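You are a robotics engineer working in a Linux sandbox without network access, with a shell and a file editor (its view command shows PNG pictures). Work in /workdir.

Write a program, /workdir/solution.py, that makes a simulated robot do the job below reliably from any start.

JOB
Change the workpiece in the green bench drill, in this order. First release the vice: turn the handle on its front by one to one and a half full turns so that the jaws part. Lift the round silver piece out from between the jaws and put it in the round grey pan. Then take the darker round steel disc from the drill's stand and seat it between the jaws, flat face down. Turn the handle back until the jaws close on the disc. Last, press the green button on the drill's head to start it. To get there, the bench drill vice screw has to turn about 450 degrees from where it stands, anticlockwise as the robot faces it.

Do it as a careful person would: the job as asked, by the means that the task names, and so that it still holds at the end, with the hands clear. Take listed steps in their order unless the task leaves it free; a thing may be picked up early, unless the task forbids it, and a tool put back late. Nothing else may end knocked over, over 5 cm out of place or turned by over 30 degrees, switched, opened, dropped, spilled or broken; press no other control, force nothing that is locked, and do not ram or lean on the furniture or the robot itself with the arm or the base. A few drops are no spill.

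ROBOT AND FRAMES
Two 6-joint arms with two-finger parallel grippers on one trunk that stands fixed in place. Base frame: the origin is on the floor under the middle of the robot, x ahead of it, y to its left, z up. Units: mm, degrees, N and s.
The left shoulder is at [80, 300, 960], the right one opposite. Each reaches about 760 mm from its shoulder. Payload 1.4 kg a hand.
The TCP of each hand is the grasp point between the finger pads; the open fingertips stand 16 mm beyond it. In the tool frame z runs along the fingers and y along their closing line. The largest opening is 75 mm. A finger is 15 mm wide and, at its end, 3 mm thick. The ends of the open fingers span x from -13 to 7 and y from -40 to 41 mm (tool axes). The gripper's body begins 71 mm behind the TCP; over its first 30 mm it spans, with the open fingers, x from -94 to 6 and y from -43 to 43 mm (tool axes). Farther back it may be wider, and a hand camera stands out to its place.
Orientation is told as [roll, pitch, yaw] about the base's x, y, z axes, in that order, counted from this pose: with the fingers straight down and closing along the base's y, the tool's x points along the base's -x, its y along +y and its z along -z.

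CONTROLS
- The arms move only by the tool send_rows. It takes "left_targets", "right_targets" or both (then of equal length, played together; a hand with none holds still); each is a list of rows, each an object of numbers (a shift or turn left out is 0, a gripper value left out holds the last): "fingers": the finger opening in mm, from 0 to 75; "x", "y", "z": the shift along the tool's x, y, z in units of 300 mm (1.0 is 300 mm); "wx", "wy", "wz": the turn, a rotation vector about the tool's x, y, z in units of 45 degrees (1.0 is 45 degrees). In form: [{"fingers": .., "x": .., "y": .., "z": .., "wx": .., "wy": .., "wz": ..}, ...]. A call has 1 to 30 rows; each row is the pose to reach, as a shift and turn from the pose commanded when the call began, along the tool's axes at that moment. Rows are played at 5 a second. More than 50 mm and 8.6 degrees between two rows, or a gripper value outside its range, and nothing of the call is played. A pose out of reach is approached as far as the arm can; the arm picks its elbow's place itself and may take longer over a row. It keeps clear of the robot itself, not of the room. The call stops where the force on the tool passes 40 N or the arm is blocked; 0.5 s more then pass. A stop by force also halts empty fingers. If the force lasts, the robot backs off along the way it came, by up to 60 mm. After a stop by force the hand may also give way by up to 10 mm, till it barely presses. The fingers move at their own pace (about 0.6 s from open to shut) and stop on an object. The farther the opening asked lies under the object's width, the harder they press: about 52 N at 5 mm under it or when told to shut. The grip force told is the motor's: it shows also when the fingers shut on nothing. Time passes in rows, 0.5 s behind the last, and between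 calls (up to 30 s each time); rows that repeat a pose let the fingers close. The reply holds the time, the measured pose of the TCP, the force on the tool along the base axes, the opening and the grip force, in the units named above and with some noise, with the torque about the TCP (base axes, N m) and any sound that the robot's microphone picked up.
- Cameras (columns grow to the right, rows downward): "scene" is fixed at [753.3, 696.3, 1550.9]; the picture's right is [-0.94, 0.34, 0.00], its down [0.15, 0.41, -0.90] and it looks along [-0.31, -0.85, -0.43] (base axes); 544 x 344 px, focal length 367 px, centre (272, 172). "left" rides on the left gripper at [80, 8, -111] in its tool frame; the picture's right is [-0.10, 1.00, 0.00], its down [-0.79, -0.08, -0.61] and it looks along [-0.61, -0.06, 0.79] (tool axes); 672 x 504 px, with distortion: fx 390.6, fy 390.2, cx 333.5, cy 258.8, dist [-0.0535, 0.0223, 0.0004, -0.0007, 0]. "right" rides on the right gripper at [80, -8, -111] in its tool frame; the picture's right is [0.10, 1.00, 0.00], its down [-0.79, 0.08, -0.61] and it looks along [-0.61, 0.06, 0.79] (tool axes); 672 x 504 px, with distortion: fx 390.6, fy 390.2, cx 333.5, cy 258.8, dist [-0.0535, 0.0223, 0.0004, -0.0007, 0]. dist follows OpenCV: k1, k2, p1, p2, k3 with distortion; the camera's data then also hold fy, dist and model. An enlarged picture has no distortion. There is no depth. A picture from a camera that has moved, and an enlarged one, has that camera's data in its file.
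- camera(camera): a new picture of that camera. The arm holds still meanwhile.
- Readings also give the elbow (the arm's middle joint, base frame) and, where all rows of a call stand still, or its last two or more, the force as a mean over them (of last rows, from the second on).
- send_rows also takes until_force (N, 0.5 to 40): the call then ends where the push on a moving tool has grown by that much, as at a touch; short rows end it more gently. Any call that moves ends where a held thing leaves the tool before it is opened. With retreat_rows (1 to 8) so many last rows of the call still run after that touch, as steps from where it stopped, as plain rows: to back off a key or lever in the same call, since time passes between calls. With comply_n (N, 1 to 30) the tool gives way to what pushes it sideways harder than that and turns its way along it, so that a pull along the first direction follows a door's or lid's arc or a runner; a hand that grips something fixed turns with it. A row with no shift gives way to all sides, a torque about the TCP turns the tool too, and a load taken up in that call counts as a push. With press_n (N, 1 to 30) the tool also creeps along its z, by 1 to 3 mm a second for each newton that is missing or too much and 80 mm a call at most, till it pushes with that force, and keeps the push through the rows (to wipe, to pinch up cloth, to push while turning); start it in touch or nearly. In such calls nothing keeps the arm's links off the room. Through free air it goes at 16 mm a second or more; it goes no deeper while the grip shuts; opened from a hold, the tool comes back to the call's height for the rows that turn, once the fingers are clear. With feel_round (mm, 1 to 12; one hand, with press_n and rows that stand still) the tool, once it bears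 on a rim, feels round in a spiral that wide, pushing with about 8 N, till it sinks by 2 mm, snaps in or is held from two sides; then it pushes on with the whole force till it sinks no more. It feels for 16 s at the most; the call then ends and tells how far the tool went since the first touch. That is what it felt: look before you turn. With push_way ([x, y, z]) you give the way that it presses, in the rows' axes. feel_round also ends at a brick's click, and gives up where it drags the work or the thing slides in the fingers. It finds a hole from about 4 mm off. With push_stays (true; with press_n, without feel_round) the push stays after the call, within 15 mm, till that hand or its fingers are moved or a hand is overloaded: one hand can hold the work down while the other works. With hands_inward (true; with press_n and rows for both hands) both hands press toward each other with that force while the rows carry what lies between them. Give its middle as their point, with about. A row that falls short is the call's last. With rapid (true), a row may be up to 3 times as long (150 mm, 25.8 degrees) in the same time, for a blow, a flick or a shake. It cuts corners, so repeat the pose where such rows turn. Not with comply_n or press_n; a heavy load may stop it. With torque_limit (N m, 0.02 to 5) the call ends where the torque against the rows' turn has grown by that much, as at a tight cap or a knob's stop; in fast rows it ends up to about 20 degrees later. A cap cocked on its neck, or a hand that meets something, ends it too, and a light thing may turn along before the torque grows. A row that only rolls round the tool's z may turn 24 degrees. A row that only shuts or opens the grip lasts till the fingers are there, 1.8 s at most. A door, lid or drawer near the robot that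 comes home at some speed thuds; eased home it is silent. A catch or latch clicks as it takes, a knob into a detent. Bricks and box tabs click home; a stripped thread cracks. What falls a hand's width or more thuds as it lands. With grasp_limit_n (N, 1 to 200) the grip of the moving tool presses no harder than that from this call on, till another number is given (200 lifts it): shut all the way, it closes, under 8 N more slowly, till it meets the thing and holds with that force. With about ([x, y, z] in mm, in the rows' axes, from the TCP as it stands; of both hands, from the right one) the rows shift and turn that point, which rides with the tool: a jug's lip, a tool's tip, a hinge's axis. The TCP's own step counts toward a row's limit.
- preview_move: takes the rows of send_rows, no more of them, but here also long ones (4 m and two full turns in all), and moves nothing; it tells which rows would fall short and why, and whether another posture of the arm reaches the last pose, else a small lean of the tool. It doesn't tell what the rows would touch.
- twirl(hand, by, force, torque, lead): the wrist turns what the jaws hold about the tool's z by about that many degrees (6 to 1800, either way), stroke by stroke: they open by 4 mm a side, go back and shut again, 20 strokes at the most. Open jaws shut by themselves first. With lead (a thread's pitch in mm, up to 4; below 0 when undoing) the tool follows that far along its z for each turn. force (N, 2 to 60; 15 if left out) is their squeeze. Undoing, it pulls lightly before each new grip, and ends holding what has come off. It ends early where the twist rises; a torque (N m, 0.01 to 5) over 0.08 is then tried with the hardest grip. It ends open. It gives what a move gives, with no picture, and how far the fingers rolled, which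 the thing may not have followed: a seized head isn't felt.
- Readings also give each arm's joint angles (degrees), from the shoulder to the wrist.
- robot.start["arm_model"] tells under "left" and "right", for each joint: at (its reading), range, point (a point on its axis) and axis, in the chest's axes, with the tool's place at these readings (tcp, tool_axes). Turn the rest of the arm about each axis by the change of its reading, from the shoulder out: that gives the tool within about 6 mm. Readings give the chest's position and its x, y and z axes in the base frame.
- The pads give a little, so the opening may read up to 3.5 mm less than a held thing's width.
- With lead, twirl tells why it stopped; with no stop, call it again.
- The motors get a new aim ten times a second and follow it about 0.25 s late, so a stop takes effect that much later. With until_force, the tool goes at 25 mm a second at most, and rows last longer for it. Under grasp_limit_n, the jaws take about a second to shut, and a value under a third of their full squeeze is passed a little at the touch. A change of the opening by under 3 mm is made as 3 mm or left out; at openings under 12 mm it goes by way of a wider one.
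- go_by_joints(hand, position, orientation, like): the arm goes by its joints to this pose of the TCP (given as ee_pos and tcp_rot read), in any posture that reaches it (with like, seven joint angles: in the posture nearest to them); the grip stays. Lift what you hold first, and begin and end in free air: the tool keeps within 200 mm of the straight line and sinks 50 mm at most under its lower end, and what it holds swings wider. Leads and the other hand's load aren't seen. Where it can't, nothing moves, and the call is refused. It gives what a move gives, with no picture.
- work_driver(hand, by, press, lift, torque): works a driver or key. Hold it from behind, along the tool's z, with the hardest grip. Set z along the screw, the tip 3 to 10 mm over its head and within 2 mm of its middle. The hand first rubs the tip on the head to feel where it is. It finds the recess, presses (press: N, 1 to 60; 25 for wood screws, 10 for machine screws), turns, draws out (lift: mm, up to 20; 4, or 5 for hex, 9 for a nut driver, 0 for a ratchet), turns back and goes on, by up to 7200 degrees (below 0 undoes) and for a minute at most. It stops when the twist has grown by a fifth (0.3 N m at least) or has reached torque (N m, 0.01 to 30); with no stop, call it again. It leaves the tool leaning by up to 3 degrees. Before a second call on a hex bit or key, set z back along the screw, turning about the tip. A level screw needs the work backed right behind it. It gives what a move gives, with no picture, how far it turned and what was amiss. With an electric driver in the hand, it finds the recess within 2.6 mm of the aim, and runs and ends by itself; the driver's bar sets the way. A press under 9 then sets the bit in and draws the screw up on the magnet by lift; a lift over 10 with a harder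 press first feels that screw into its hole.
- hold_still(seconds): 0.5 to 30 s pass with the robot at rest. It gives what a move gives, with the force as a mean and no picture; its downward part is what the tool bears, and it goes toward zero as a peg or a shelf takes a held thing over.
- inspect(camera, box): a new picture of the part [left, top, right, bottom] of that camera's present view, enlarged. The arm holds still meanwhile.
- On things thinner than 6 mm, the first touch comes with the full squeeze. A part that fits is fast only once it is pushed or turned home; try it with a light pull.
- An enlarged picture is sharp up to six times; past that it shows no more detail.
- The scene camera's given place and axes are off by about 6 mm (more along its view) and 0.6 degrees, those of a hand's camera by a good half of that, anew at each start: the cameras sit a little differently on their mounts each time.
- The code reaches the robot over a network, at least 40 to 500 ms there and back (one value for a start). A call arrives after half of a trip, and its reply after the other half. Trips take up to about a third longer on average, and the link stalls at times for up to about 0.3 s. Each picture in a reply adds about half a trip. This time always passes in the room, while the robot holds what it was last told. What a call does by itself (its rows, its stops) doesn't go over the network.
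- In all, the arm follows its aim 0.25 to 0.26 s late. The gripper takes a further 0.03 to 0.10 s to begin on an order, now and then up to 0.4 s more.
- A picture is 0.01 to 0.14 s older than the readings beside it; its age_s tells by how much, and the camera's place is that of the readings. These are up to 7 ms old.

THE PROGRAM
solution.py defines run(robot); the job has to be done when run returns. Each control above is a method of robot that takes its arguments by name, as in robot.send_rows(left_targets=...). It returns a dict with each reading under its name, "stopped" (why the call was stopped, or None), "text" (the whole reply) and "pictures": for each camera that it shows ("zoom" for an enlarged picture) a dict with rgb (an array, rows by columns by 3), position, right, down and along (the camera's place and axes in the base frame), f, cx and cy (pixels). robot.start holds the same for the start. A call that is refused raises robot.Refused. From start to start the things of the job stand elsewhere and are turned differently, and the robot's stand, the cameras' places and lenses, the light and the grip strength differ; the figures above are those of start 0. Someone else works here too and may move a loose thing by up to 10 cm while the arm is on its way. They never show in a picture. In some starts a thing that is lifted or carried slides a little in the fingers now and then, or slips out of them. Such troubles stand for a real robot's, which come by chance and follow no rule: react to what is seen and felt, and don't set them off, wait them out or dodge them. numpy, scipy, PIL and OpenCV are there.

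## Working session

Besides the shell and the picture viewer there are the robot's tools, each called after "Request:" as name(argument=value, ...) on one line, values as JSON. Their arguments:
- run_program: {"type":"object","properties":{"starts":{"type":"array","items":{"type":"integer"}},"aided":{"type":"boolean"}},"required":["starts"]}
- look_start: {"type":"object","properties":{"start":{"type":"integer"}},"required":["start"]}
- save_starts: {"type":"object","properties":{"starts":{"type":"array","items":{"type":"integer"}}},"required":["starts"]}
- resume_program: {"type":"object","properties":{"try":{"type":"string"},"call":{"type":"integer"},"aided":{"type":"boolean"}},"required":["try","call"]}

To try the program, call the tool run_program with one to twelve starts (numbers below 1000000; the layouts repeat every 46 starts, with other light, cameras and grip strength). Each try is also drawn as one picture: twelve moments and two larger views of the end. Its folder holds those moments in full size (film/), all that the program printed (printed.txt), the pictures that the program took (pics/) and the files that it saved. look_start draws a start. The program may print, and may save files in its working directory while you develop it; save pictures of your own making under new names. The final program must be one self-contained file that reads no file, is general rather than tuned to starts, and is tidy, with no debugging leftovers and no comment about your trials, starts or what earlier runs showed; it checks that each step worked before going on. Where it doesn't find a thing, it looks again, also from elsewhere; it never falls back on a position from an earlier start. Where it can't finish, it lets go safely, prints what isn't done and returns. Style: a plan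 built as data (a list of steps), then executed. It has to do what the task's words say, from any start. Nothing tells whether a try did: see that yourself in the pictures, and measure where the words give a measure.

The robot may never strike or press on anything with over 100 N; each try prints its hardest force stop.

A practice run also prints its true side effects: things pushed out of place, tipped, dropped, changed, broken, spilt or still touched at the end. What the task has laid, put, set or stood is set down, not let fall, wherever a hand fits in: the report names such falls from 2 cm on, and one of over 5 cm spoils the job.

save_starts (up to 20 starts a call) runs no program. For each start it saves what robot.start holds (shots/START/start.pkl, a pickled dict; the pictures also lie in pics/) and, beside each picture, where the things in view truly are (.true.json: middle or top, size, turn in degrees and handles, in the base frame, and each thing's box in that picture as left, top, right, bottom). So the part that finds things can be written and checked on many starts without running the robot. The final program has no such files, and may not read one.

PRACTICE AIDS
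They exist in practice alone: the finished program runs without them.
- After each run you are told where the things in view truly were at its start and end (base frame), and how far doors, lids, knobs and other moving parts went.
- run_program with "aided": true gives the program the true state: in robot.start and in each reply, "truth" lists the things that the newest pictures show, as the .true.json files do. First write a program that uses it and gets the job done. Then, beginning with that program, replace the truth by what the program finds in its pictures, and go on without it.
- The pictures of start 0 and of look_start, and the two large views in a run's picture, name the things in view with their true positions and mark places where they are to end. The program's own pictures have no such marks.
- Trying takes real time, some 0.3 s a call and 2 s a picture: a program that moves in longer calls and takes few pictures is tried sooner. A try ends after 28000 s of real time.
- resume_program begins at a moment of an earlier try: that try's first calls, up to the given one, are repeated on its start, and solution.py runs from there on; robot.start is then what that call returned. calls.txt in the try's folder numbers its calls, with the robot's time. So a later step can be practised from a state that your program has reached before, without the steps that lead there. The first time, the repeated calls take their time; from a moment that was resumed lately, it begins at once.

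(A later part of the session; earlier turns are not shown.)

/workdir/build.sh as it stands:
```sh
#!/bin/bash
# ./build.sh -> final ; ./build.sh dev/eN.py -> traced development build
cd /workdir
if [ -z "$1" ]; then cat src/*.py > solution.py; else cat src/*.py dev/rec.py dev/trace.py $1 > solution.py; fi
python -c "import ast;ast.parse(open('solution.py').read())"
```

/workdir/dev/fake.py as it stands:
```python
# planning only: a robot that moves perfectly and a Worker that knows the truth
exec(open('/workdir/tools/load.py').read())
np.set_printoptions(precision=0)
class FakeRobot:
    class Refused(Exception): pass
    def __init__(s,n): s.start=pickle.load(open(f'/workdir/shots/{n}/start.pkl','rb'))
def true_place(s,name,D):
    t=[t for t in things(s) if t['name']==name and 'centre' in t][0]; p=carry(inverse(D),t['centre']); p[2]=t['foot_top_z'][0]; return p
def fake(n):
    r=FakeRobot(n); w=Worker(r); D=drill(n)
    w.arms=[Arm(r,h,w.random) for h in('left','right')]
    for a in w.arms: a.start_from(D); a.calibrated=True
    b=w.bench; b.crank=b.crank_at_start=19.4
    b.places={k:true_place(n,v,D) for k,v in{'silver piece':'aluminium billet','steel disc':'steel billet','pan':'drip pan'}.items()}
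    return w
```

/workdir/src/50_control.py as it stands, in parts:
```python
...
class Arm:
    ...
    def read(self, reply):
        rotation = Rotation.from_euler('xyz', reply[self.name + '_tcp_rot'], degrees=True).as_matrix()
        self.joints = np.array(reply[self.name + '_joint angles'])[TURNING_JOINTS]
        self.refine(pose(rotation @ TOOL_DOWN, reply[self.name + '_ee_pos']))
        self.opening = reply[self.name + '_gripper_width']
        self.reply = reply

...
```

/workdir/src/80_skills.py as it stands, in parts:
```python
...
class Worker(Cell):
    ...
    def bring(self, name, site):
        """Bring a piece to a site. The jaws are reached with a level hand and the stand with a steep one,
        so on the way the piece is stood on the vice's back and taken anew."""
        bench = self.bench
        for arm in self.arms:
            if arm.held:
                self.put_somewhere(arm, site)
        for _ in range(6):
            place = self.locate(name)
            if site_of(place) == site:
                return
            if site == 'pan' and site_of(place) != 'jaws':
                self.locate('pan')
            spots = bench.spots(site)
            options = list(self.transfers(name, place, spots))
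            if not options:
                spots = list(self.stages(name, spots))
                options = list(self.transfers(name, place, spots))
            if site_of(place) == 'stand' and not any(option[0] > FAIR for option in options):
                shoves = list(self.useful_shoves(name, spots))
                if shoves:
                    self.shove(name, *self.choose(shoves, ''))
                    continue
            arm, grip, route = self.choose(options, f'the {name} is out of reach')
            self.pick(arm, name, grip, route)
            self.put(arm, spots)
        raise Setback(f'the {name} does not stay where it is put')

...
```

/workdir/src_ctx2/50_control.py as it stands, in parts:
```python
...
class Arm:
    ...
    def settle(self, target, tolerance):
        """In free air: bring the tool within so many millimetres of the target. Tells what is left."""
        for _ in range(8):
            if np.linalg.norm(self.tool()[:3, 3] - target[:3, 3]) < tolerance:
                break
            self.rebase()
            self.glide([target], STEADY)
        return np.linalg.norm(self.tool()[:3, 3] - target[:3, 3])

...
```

```bash
cd /workdir; ls runs | tail -12; ls -la runs/017_start0 | head -20; wc -l runs/017_start0/calls.txt; tail -3 runs/017_start0/calls.txt; cut -d' ' -f2- runs/017_start0/calls.txt | awk '{print $2,$3}' | sort | uniq -c | sort -rn | head -5; cat dev/trace.py dev/rec.py dev/full.py
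```

```text
013_start8
014_start0
014_start8
015_start0
015_start8
016_start0
016_start19
016_start33
016_start8
017_start0
017_start19
017_start8
total 8796
drwxr-xr-x  4 agent agent    4096 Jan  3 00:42 .
drwxr-xr-x 31 agent agent    4096 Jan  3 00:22 ..
-rw-r--r--  1 agent agent    6675 Jan  1  1970 calls.txt
drwxr-xr-x  2 agent agent    4096 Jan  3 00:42 film
-rw-r--r--  1 agent agent 1525981 Jan  1  1970 film.png
-rw-r--r--  1 agent agent 1191927 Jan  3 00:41 log.pkl
-rw-r--r--  1 agent agent 6012055 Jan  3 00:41 looks.pkl
-rw-r--r--  1 agent agent  114341 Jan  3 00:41 moves.pkl
drwxr-xr-x  2 agent agent    4096 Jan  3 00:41 pics
-rw-r--r--  1 agent agent       0 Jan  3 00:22 printed.txt
-rw-r--r--  1 agent agent   86461 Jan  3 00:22 solution.py
-rw-r--r--  1 agent agent   44980 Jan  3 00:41 trace.txt
319 runs/017_start0/calls.txt
317 551.6 s send_rows
318 551.7 s camera
319 556.6 s send_rows
    259 s send_rows
     59 s camera
      1 s inspect


# ---- development only: traces of calls with the truth beside them
import pickle, time, functools
np.set_printoptions(suppress=True, linewidth=170, precision=1)
class Tr:
    lines=[]; moves=[]; truth=None; looks=[]; t0=time.time(); n=0; depth=0
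def note(*a):
    Tr.lines.append(f'[{Tr.n}] '+' '.join(str(round(float(x),2)) if isinstance(x,(float,np.floating)) else str(x) for x in a))
class Spy:
    def __init__(s,robot):
        s._r=robot; s.start=robot.start; s.Refused=robot.Refused; s.log=[]; Tr.truth={}; s.take(robot.start)
        Tr.D=truth_frame(robot.start['truth']) if robot.start.get('truth') else None
    def take(s,r):
        for t in r.get('truth') or []:
            if 'centre' in t: Tr.truth[t['name']]=t
    def __getattr__(s,k):
        f=getattr(s._r,k)
        def g(**kw):
            r=f(**kw); Tr.n+=1; s.take(r); s.log.append((k,kw,{a:b for a,b in r.items() if a not in('pictures',)}))
            extra=[l for l in r['text'].split('\n') if l and not l.startswith(('stops so far','t:','left_','right_','chest','left joints','right joints'))] if k=='send_rows' else []
            if extra or r['stopped']: note('   TEXT',extra,r['stopped'])
            return r
        return g
def tplace(name):
    t=Tr.truth.get({'silver piece':'aluminium billet','steel disc':'steel billet','pan':'drip pan'}[name])
    if t is None or Tr.D is None: return None
    p=carry(inverse(Tr.D),t['centre']); p[2]=t['foot_top_z'][0]; return p,t['tilt']
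def tcrank():
    t=Tr.truth.get('bench drill vice screw'); return None if t is None else round(469.4-t['now'],1)
def hook(cls,name,after):
    f=getattr(cls,name)
    @functools.wraps(f)
    def g(*a,**k):
        r=f(*a,**k); after(r,*a,**k); return r
    setattr(cls,name,g)
_pc=lock_on
def lock_on(view,solids,blockers,wanted,*a):
    fit=_pc(view,solids,blockers,wanted,*a); Tr.fit=fit
    if wanted is not is_matched: note('in hand',fit.support,fit.count,fit.values)
    return fit
def _look(r,arm,solids,blockers):
    f=Tr.fit; note(f'look#{len(Tr.looks)}',arm.name,'sup',f.support,f.count,'nudge',f.values,'tool',arm.tool()[:3,3])
    Tr.looks.append(dict(rgb=r.view.rgb.astype('u1'),focal=r.view.focal,middle=r.view.middle,to_camera=r.to_camera,mount=arm.mount,opening=arm.opening,crank=Tr.w.bench.crank,crank0=Tr.w.bench.crank_at_start,
        places=dict(Tr.w.bench.places),held=None if arm.held is None else (arm.held.name,arm.held.points),arm=arm.name,n=Tr.n,truth={k:tplace(k) for k in TOPS},tcrank=tcrank(),tool=arm.tool()))
hook(Arm,'look',_look)
hook(Arm,'fingers',lambda r,arm,o:note('fingers',o,'->',r,'tool',arm.tool()[:3,3],'F',arm.force()))
hook(Arm,'settle',lambda r,arm,t,tol:note('settle',bool(r),arm.tool()[:3,3]-t[:3,3]))
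def _follow(r,arm,p,*a,**k):
    Tr.moves.append(dict(n=Tr.n,arm=arm.name,rows=len(p),dq=arm.joints-arm.goal,lead=arm.lead.copy(),bias=arm.bias.copy(),weight=arm.weight,q=arm.joints.copy(),aim=arm.aim.copy(),sag=arm.sag(arm.joints),opening=arm.opening,fine=bool(a)))
hook(Arm,'follow',_follow)
hook(Arm,'follow',lambda r,arm,p,*a,**k:note('  follow',len(p),'miss',arm.tool()[:3,3]-arm.chain(arm.goal)[0][:3,3],'dq',arm.joints-arm.goal,'F',arm.force(),*(('crank',Tr.w.crank_in_hand(arm),tcrank()) if 10<arm.opening<22 else (arm.opening,tplace(arm.held.name),'believed',carry(arm.tool()@inverse(Tr.w.grip),(0,0,0))) if arm.held else ())))
hook(Bench,'measure_crank',lambda r,b,s,w:note('crank',b.crank,'true',tcrank(),r and (round(r.support,2),r.count,r.values)))
hook(Bench,'search',lambda r,b,s,name,*a,**k:note('search',name,[(round(float(m),2),p.round(1).tolist()) for m,p in r[:2]],'true',tplace(name)))
hook(Cell,'choose',lambda r,c,o,t:note('choose',r[0].name,*[np.round(x,1) if isinstance(x,(float,np.ndarray)) and np.size(x)<7 else type(x).__name__ for x in r[1:]]))
hook(Cell,'__init__',lambda r,c,robot:setattr(Tr,'w',c))
def traced(body):
    def run(robot):
        spy=Spy(robot)
        try: body(spy)
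        except Exception:
            import traceback; note(traceback.format_exc()); print(traceback.format_exc()[-400:])
        finally:
            note('real time',time.time()-Tr.t0,'cpu',time.process_time())
            open('trace.txt','w').write('\n'.join(Tr.lines)+'\n'); pickle.dump(spy.log,open('log.pkl','wb'))
            for l in Tr.looks: l['rgb']=cv2.imencode('.jpg',l['rgb'],[1,97])[1]
            pickle.dump(Tr.looks,open('looks.pkl','wb')); pickle.dump(Tr.moves,open('moves.pkl','wb'))
    return run


class Recorder:
    """Development only: keeps every call and reply."""
    def __init__(s,robot): s._r=robot; s.log=[('start',{},robot.start)]; s.start=robot.start; s.Refused=robot.Refused
    def __getattr__(s,k):
        f=getattr(s._r,k)
        def g(**kw):
            r=f(**kw); s.log.append((k,kw,r)); return r
        return g
    def save(s):
        import pickle; pickle.dump(s.log,open('log.pkl','wb'))
def truth_frame(T):
    y=[t for t in T if t['name']=='bench drill vice'][0]; sc=[t for t in T if t['name']=='bench drill vice screw'][0]
    R=turn((y['yaw']+90)*Z); p=(np.array(y['top'])+R@[3.3,0,0]+np.array(sc['pivot'])+R@[232.3,0,0])/2; p[2]=0
    return pose(R,p)
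def rpose(r,h): return pose(Rotation.from_euler('xyz',r[h+'_tcp_rot'],degrees=True).as_matrix()@TOOL_DOWN,r[h+'_ee_pos'])
def rjoints(r,h): return np.array(r[h+'_joint angles'])[TURNING_JOINTS]
_print=print
def print(*a): note('PRINT',*a)
run=traced(run)
```

```bash
cd /workdir; cat dev/mock.py; cat dev/plan6.py; nproc; uptime
```

```text
# whole plan against a robot that moves perfectly, with the truth in place of vision
exec(open('/workdir/dev/fake.py').read())
class Mock:
    class Refused(Exception): pass
    def __init__(s,n,trouble=None):
        s.start=pickle.load(open(f'/workdir/shots/{n}/start.pkl','rb')); s.D=drill(n); s.rng=np.random.default_rng(n); s.trouble=trouble
        s.K={h:Kinematics(s.start,h) for h in('left','right')}; s.q={h:rjoints(s.start,h) for h in s.K}; s.C={h:s.K[h].chain(s.q[h])[0] for h in s.K}; s.open={h:75. for h in s.K}
        s.b=Bench(); s.b.crank=s.b.crank_at_start=19.4; s.calls=0; s.held=None; s.peg=None; s.worst=(99,''); s.started=False; s.most=0; s.looks=0; s.band=DEAD_BAND*s.rng.uniform(.5,1.4)*s.rng.uniform(.8,1.2,6)
        s.b.places={k:true_place(n,v,s.D) for k,v in{'silver piece':'aluminium billet','steel disc':'steel billet','pan':'drip pan'}.items()}
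    def reply(s,stopped=None):
        r={'stopped':stopped,'text':'','heard':'click' if s.started else None}
        for h in s.K:
            T=s.K[h].chain(s.q[h])[0]; r[h+'_ee_pos']=T[:3,3].tolist(); r[h+'_tcp_rot']=Rotation.from_matrix(T[:3,:3]@TOOL_DOWN).as_euler('xyz',degrees=True).tolist()
            r[h+'_joint angles']=np.insert(s.q[h],2,0).tolist(); r[h+'_gripper_width']=s.open[h]; r[h+'_contact_force']=[0,0,0]
        return r
    def hold_still(s,seconds): return s.reply()
    def send_rows(s,left_targets=None,right_targets=None,**k):
        s.calls+=1; h='left' if left_targets else 'right'; rows=left_targets or right_targets; C0=s.C[h]; assert len(rows)<=30
        for row in rows:
            g=lambda *n:np.array([row.get(x,0) for x in n]); last=s.C[h]; s.C[h]=C0@pose(turn(45*g('wx','wy','wz')),300*g('x','y','z'))
            d=inverse(last)@s.C[h]; assert np.linalg.norm(d[:3,3])<50 and np.linalg.norm(turn_vector(d[:3,:3]))<8.6
            T=inverse(s.D)@s.C[h]
            if s.peg is not None:
                _,y,z=carry(T,PEG_IN_HAND)-HUB; a=s.b.crank+wrap(np.degrees(np.arctan2(y,z))-s.b.crank)
                stop=19.4-270 if site_of(s.b.places['steel disc'])=='jaws' else -9999
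                if a<stop: T=crank_pose(stop-a)@T; a=stop
                s.b.crank=a; s.most=max(s.most,s.b.turned())
            q=s.K[h].solve(s.D@T,s.q[h],spare=0)
            if q is not None:
                if s.held: _,p,ax=s.K[h].chain(q); q=q-PIECE_WEIGHT[s.held[0]]*np.cross(ax,(s.D@T)[:3,3]-p)[:,2]/STIFFNESS
                e=q-s.q[h]; s.q[h]=np.where(abs(e)>s.band*1.2,q-np.sign(e)*s.band*.85,s.q[h])
            T=inverse(s.D)@s.K[h].chain(s.q[h])[0]; T1=T
            if abs(T[0,3])<30 and abs(T[1,3])<60 and tip_height(T)<JAW_TOP: T=with_tips_at(T,JAW_TOP)
            if T is not T1: q=s.K[h].solve(s.D@T,s.q[h],spare=0); s.q[h]=s.q[h] if q is None else q
            if s.held:
                name,grip=s.held; at=(T@inverse(grip))[:3,3]
                if s.trouble=='slip' and at[2]>960 and s.rng.random()<.1: s.trouble=None; s.held=None; s.open[h]=0.; s.b.places[name]=s.rng.choice(s.b.resting_places(name)); print('   slipped to',s.b.places[name]); return s.reply('left the tool')
            if s.peg is None and s.b.crank is not None:
                ch=s.K[h].chain(s.q[h]); Tt=inverse(s.D)@ch[0]; hand=hand_spheres(s.open[h],np.array([80,0,-111.])); L=link_spheres(ch); L[:,:3]=carry(inverse(s.D),L[:,:3])
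                sp=np.r_[np.c_[carry(Tt,hand[:,:3]),hand[:,3]][hand[:,3]>5],L]; c=Obstacles(s.b.solids()).clearance(sp) if s.calls%1==0 and row is rows[-1] else 99
                if c<s.worst[0]: s.worst=(round(c,1),s.calls)
            if s.open[h]<5 and not s.held:
                tip=carry(T,FINGERTIP).mean(0); p=s.b.places.get('steel disc')
                if p is not None and tip[2]<790 and np.linalg.norm((p-tip)[:2]+12*unit(T[:2,2]))<26: s.b.places['steel disc']=p+(T[:3,3]-(inverse(s.D)@last)[:3,3])*(1,1,0)
                if np.linalg.norm(tip-BUTTON-4*X)<4: s.started=True
            if 'fingers' in row:
                o=row['fingers']
                if o<s.open[h]:
                    if np.linalg.norm(carry(T,PEG_IN_HAND)-carry(crank_pose(s.b.crank),PEG))<8: s.peg=1; o=18.2
                    for name in PIECES:
                        p=s.b.places.get(name)
                        if p is not None and np.linalg.norm((carry(T,(.5,0,6))-p)[:2])<12 and 0<tip_height(T)-p[2]<PIECE_HEIGHT[name]: s.held=(name,inverse(shift(s.b.places.pop(name)))@T); o=38.9
                else:
                    s.peg=None
                    if s.held:
                        name,grip=s.held; at=(T@inverse(grip))[:3,3]; R=s.b.resting_places(name); R=R[R[:,2]<at[2]+25]; R=R[np.linalg.norm((R-at)[:,:2],axis=1)<5]; s.b.places[name]=np.r_[at[:2],R[:,2].max()]; s.held=None
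                s.open[h]=o
        if s.trouble in('pan','steel disc') and s.b.turned()>400 and s.trouble in s.b.places and np.linalg.norm(T[:3,3]-s.b.places[s.trouble])<200 and (s.trouble=='pan')==bool(s.held):
            name=s.trouble; old=s.b.places.pop(name); R=s.b.resting_places(name); d=np.linalg.norm(R-old,axis=1); R=R[(d>40)&(d<100)&(R[:,2]==770)]
            if name=='pan': R=R[np.linalg.norm(R-s.b.places['steel disc'],axis=1)>92]
            s.b.places[name]=s.rng.choice(R); s.trouble=None; print('   moved',name,old,'to',s.b.places[name])
        return s.reply()
    def sag(s,name,h,T):
        _,p,ax=s.K[h].chain(s.q[h]); J=np.cross(ax,(s.D@T)[:3,3]-p)[:,2]; return -np.sum(J*np.radians(PIECE_WEIGHT[name]*J/STIFFNESS))
    def camera(s,camera): return s.start
def install(m):
    G=globals()
    def look(arm,solids,blockers): arm.calibrated=True; m.looks+=1; return Sight(None,arm.mount@inverse(arm.tool()),[])
    Arm.look=look; Cell.overview=lambda s:s.scene
    def examine(w,arm):
        w.grip=pose(turn(-np.degrees(np.arctan2(-m.held[1][0,1],m.held[1][1,1]))*Z))@m.held[1]; m.looks+=1
    Worker.examine=examine; Worker.running=lambda w,s:m.started
    Bench.check=lambda b,sight,name,place,within:(.7,m.b.places[name].copy(),1) if np.linalg.norm(m.b.places[name]-place)<within else (0,place,1)
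    def search(b,sight,name,near=None,within=0.):
        p=m.b.places[name]; return [(.7,p.copy())] if near is None or np.linalg.norm(p-near)<within else []
    Bench.search=search
    def measure(b,sight,within): b.crank=m.b.crank; return True
    Bench.measure_crank=measure
    G['find_drill']=lambda v,r:[(Fit(np.zeros(9),None,.5,100),m.D)]
if __name__=='__main__':
    trouble=None; _print=print
    for a in sys.argv[1:]:
        if not a.isdigit(): trouble={'disc':'steel disc'}.get(a,a); continue
        m=Mock(int(a),trouble); install(m); t=time.time(); said=[]
        print=lambda *x:said.append(' '.join(map(str,x)))
        try: run(m)
        except Exception:
            import traceback; said.append(traceback.format_exc()[-700:])
        _print(a,{k[:6]:site_of(v) for k,v in m.b.places.items() if k!='pan'},'most',round(m.most),'gap',round(m.b.gap(),1),'started',m.started,'calls',m.calls,'looks',m.looks,'worst',m.worst,'cpu',round(time.time()-t),[x for x in said if not x.startswith('done')],flush=True)
# reach of the disc over its start places and places it may be moved to
exec(open('/workdir/dev/plan1.py').read().split('for n in')[0])
def chain(w,name,spots):
    b=w.bench; out=[]
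    for k in range(4):
        m=best(w.transfers(name,b.places[name],spots))
        if not m or m[0]<=FAIR:
            s=best(w.useful_shoves(name,spots))
            if s: b.places[name]=s[3]; out.append(f'shove {s[1].name[0]}{s[0]:.0f}>{s[3][:2]}'); continue
        out.append(fmt(m)); break
    return out,m
K=int(sys.argv[1])
for n in [int(a) for a in sys.argv[2:]]:
    w=fake(n); b=w.bench; t=time.time(); b.crank+=450; rng=np.random.default_rng(n); name='steel disc'
    b.places['silver piece']=np.r_[b.places['pan'][:2],774]; spots=list(w.stages(name,b.spots('jaws'))); old=b.places[name]
    R=b.resting_places(name); d=np.linalg.norm(R-old,axis=1); R=R[(d>60)&(d<100)&(R[:,2]==770)&(np.linalg.norm(R-b.places['pan'],axis=1)>95)&(abs(carry(inverse(STAND_POSE),R)[:,:2])<STAND_HALF-25).all(1)]
    for k,p in enumerate([old]+list(rng.choice(R,K))):
        b.places[name]=p; out,m=chain(w,name,spots)
        if len(out)>1 or not m or m[0]<25: print(n,'*' if k==0 else ' ',p[:2],' | '.join(out),flush=True)
    print(n,'done',round(time.time()-t),end='; ',flush=True)
2
 02:41:57 up 15:39,  0 users,  load average: 0.00, 0.00, 0.00
```

```bash
cd /workdir; export OMP_NUM_THREADS=1; tail -1 runs/017_start0/trace.txt; tail -1 runs/017_start8/trace.txt; (timeout 500 python dev/mock.py 0 28 > /tmp/m1.txt 2>&1 &); timeout 500 python dev/mock.py 19 7 > /tmp/m2.txt 2>&1; sleep 5; cat /tmp/m1.txt /tmp/m2.txt
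```

```text
[319] real time 1129.41 cpu 126.13
[300] real time 1341.84 cpu 145.49
0 {'silver': 'pan', 'steel ': 'jaws'} most 459 gap 40.0 started True calls 194 looks 50 worst (15.1, 76) cpu 25 []
19 {'silver': 'pan', 'steel ': 'jaws'} most 460 gap 40.1 started True calls 202 looks 50 worst (-5.3, 82) cpu 14 []
7 {'silver': 'pan', 'steel ': 'jaws'} most 461 gap 40.2 started True calls 213 looks 53 worst (6.6, 78) cpu 25 []
```

```bash
cd /workdir; cat /tmp/m1.txt; for r in runs/016_* runs/017_*; do echo $r $(stat -c %y $r/solution.py | cut -c12-19) $(stat -c %y $r/trace.txt | cut -c12-19) $(tail -1 $r/trace.txt); done
```

```text
0 {'silver': 'pan', 'steel ': 'jaws'} most 459 gap 40.0 started True calls 194 looks 50 worst (15.1, 76) cpu 25 []
28 {'silver': 'pan', 'steel ': 'jaws'} most 462 gap 40.0 started True calls 203 looks 53 worst (5.5, 88) cpu 30 []
runs/016_start0 22:48:20 23:05:04 [278] real time 1004.01 cpu 190.65
runs/016_start19 22:48:20 23:01:18 [230] real time 777.57 cpu 93.58
runs/016_start33 22:48:20 23:01:40 [189] real time 798.98 cpu 155.39
runs/016_start8 22:48:20 23:02:25 [180] real time 843.72 cpu 151.56
runs/017_start0 00:22:57 00:41:48 [319] real time 1129.41 cpu 126.13
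runs/017_start19 00:22:57 00:36:36 [187] real time 817.64 cpu 108.97
runs/017_start8 00:22:57 00:45:20 [300] real time 1341.84 cpu 145.49
```

```bash
cd /workdir; cp -r src src_ctx4; sed -i 's/        for _ in range(6):\n            place = self.locate/XX/' src/80_skills.py; python - <<'E'
p='/workdir/src/80_skills.py'; s=open(p).read()
s=s.replace("        for _ in range(6):\n            place = self.locate","        for _ in range(8):\n            place = self.locate"); open(p,'w').write(s)
E
./build.sh dev/full.py; export OMP_NUM_THREADS=1; nohup nice -n 19 python dev/plan6.py 3 $(seq 0 45) > /tmp/plan6.txt 2>&1 &
```

```text
(no output)
```

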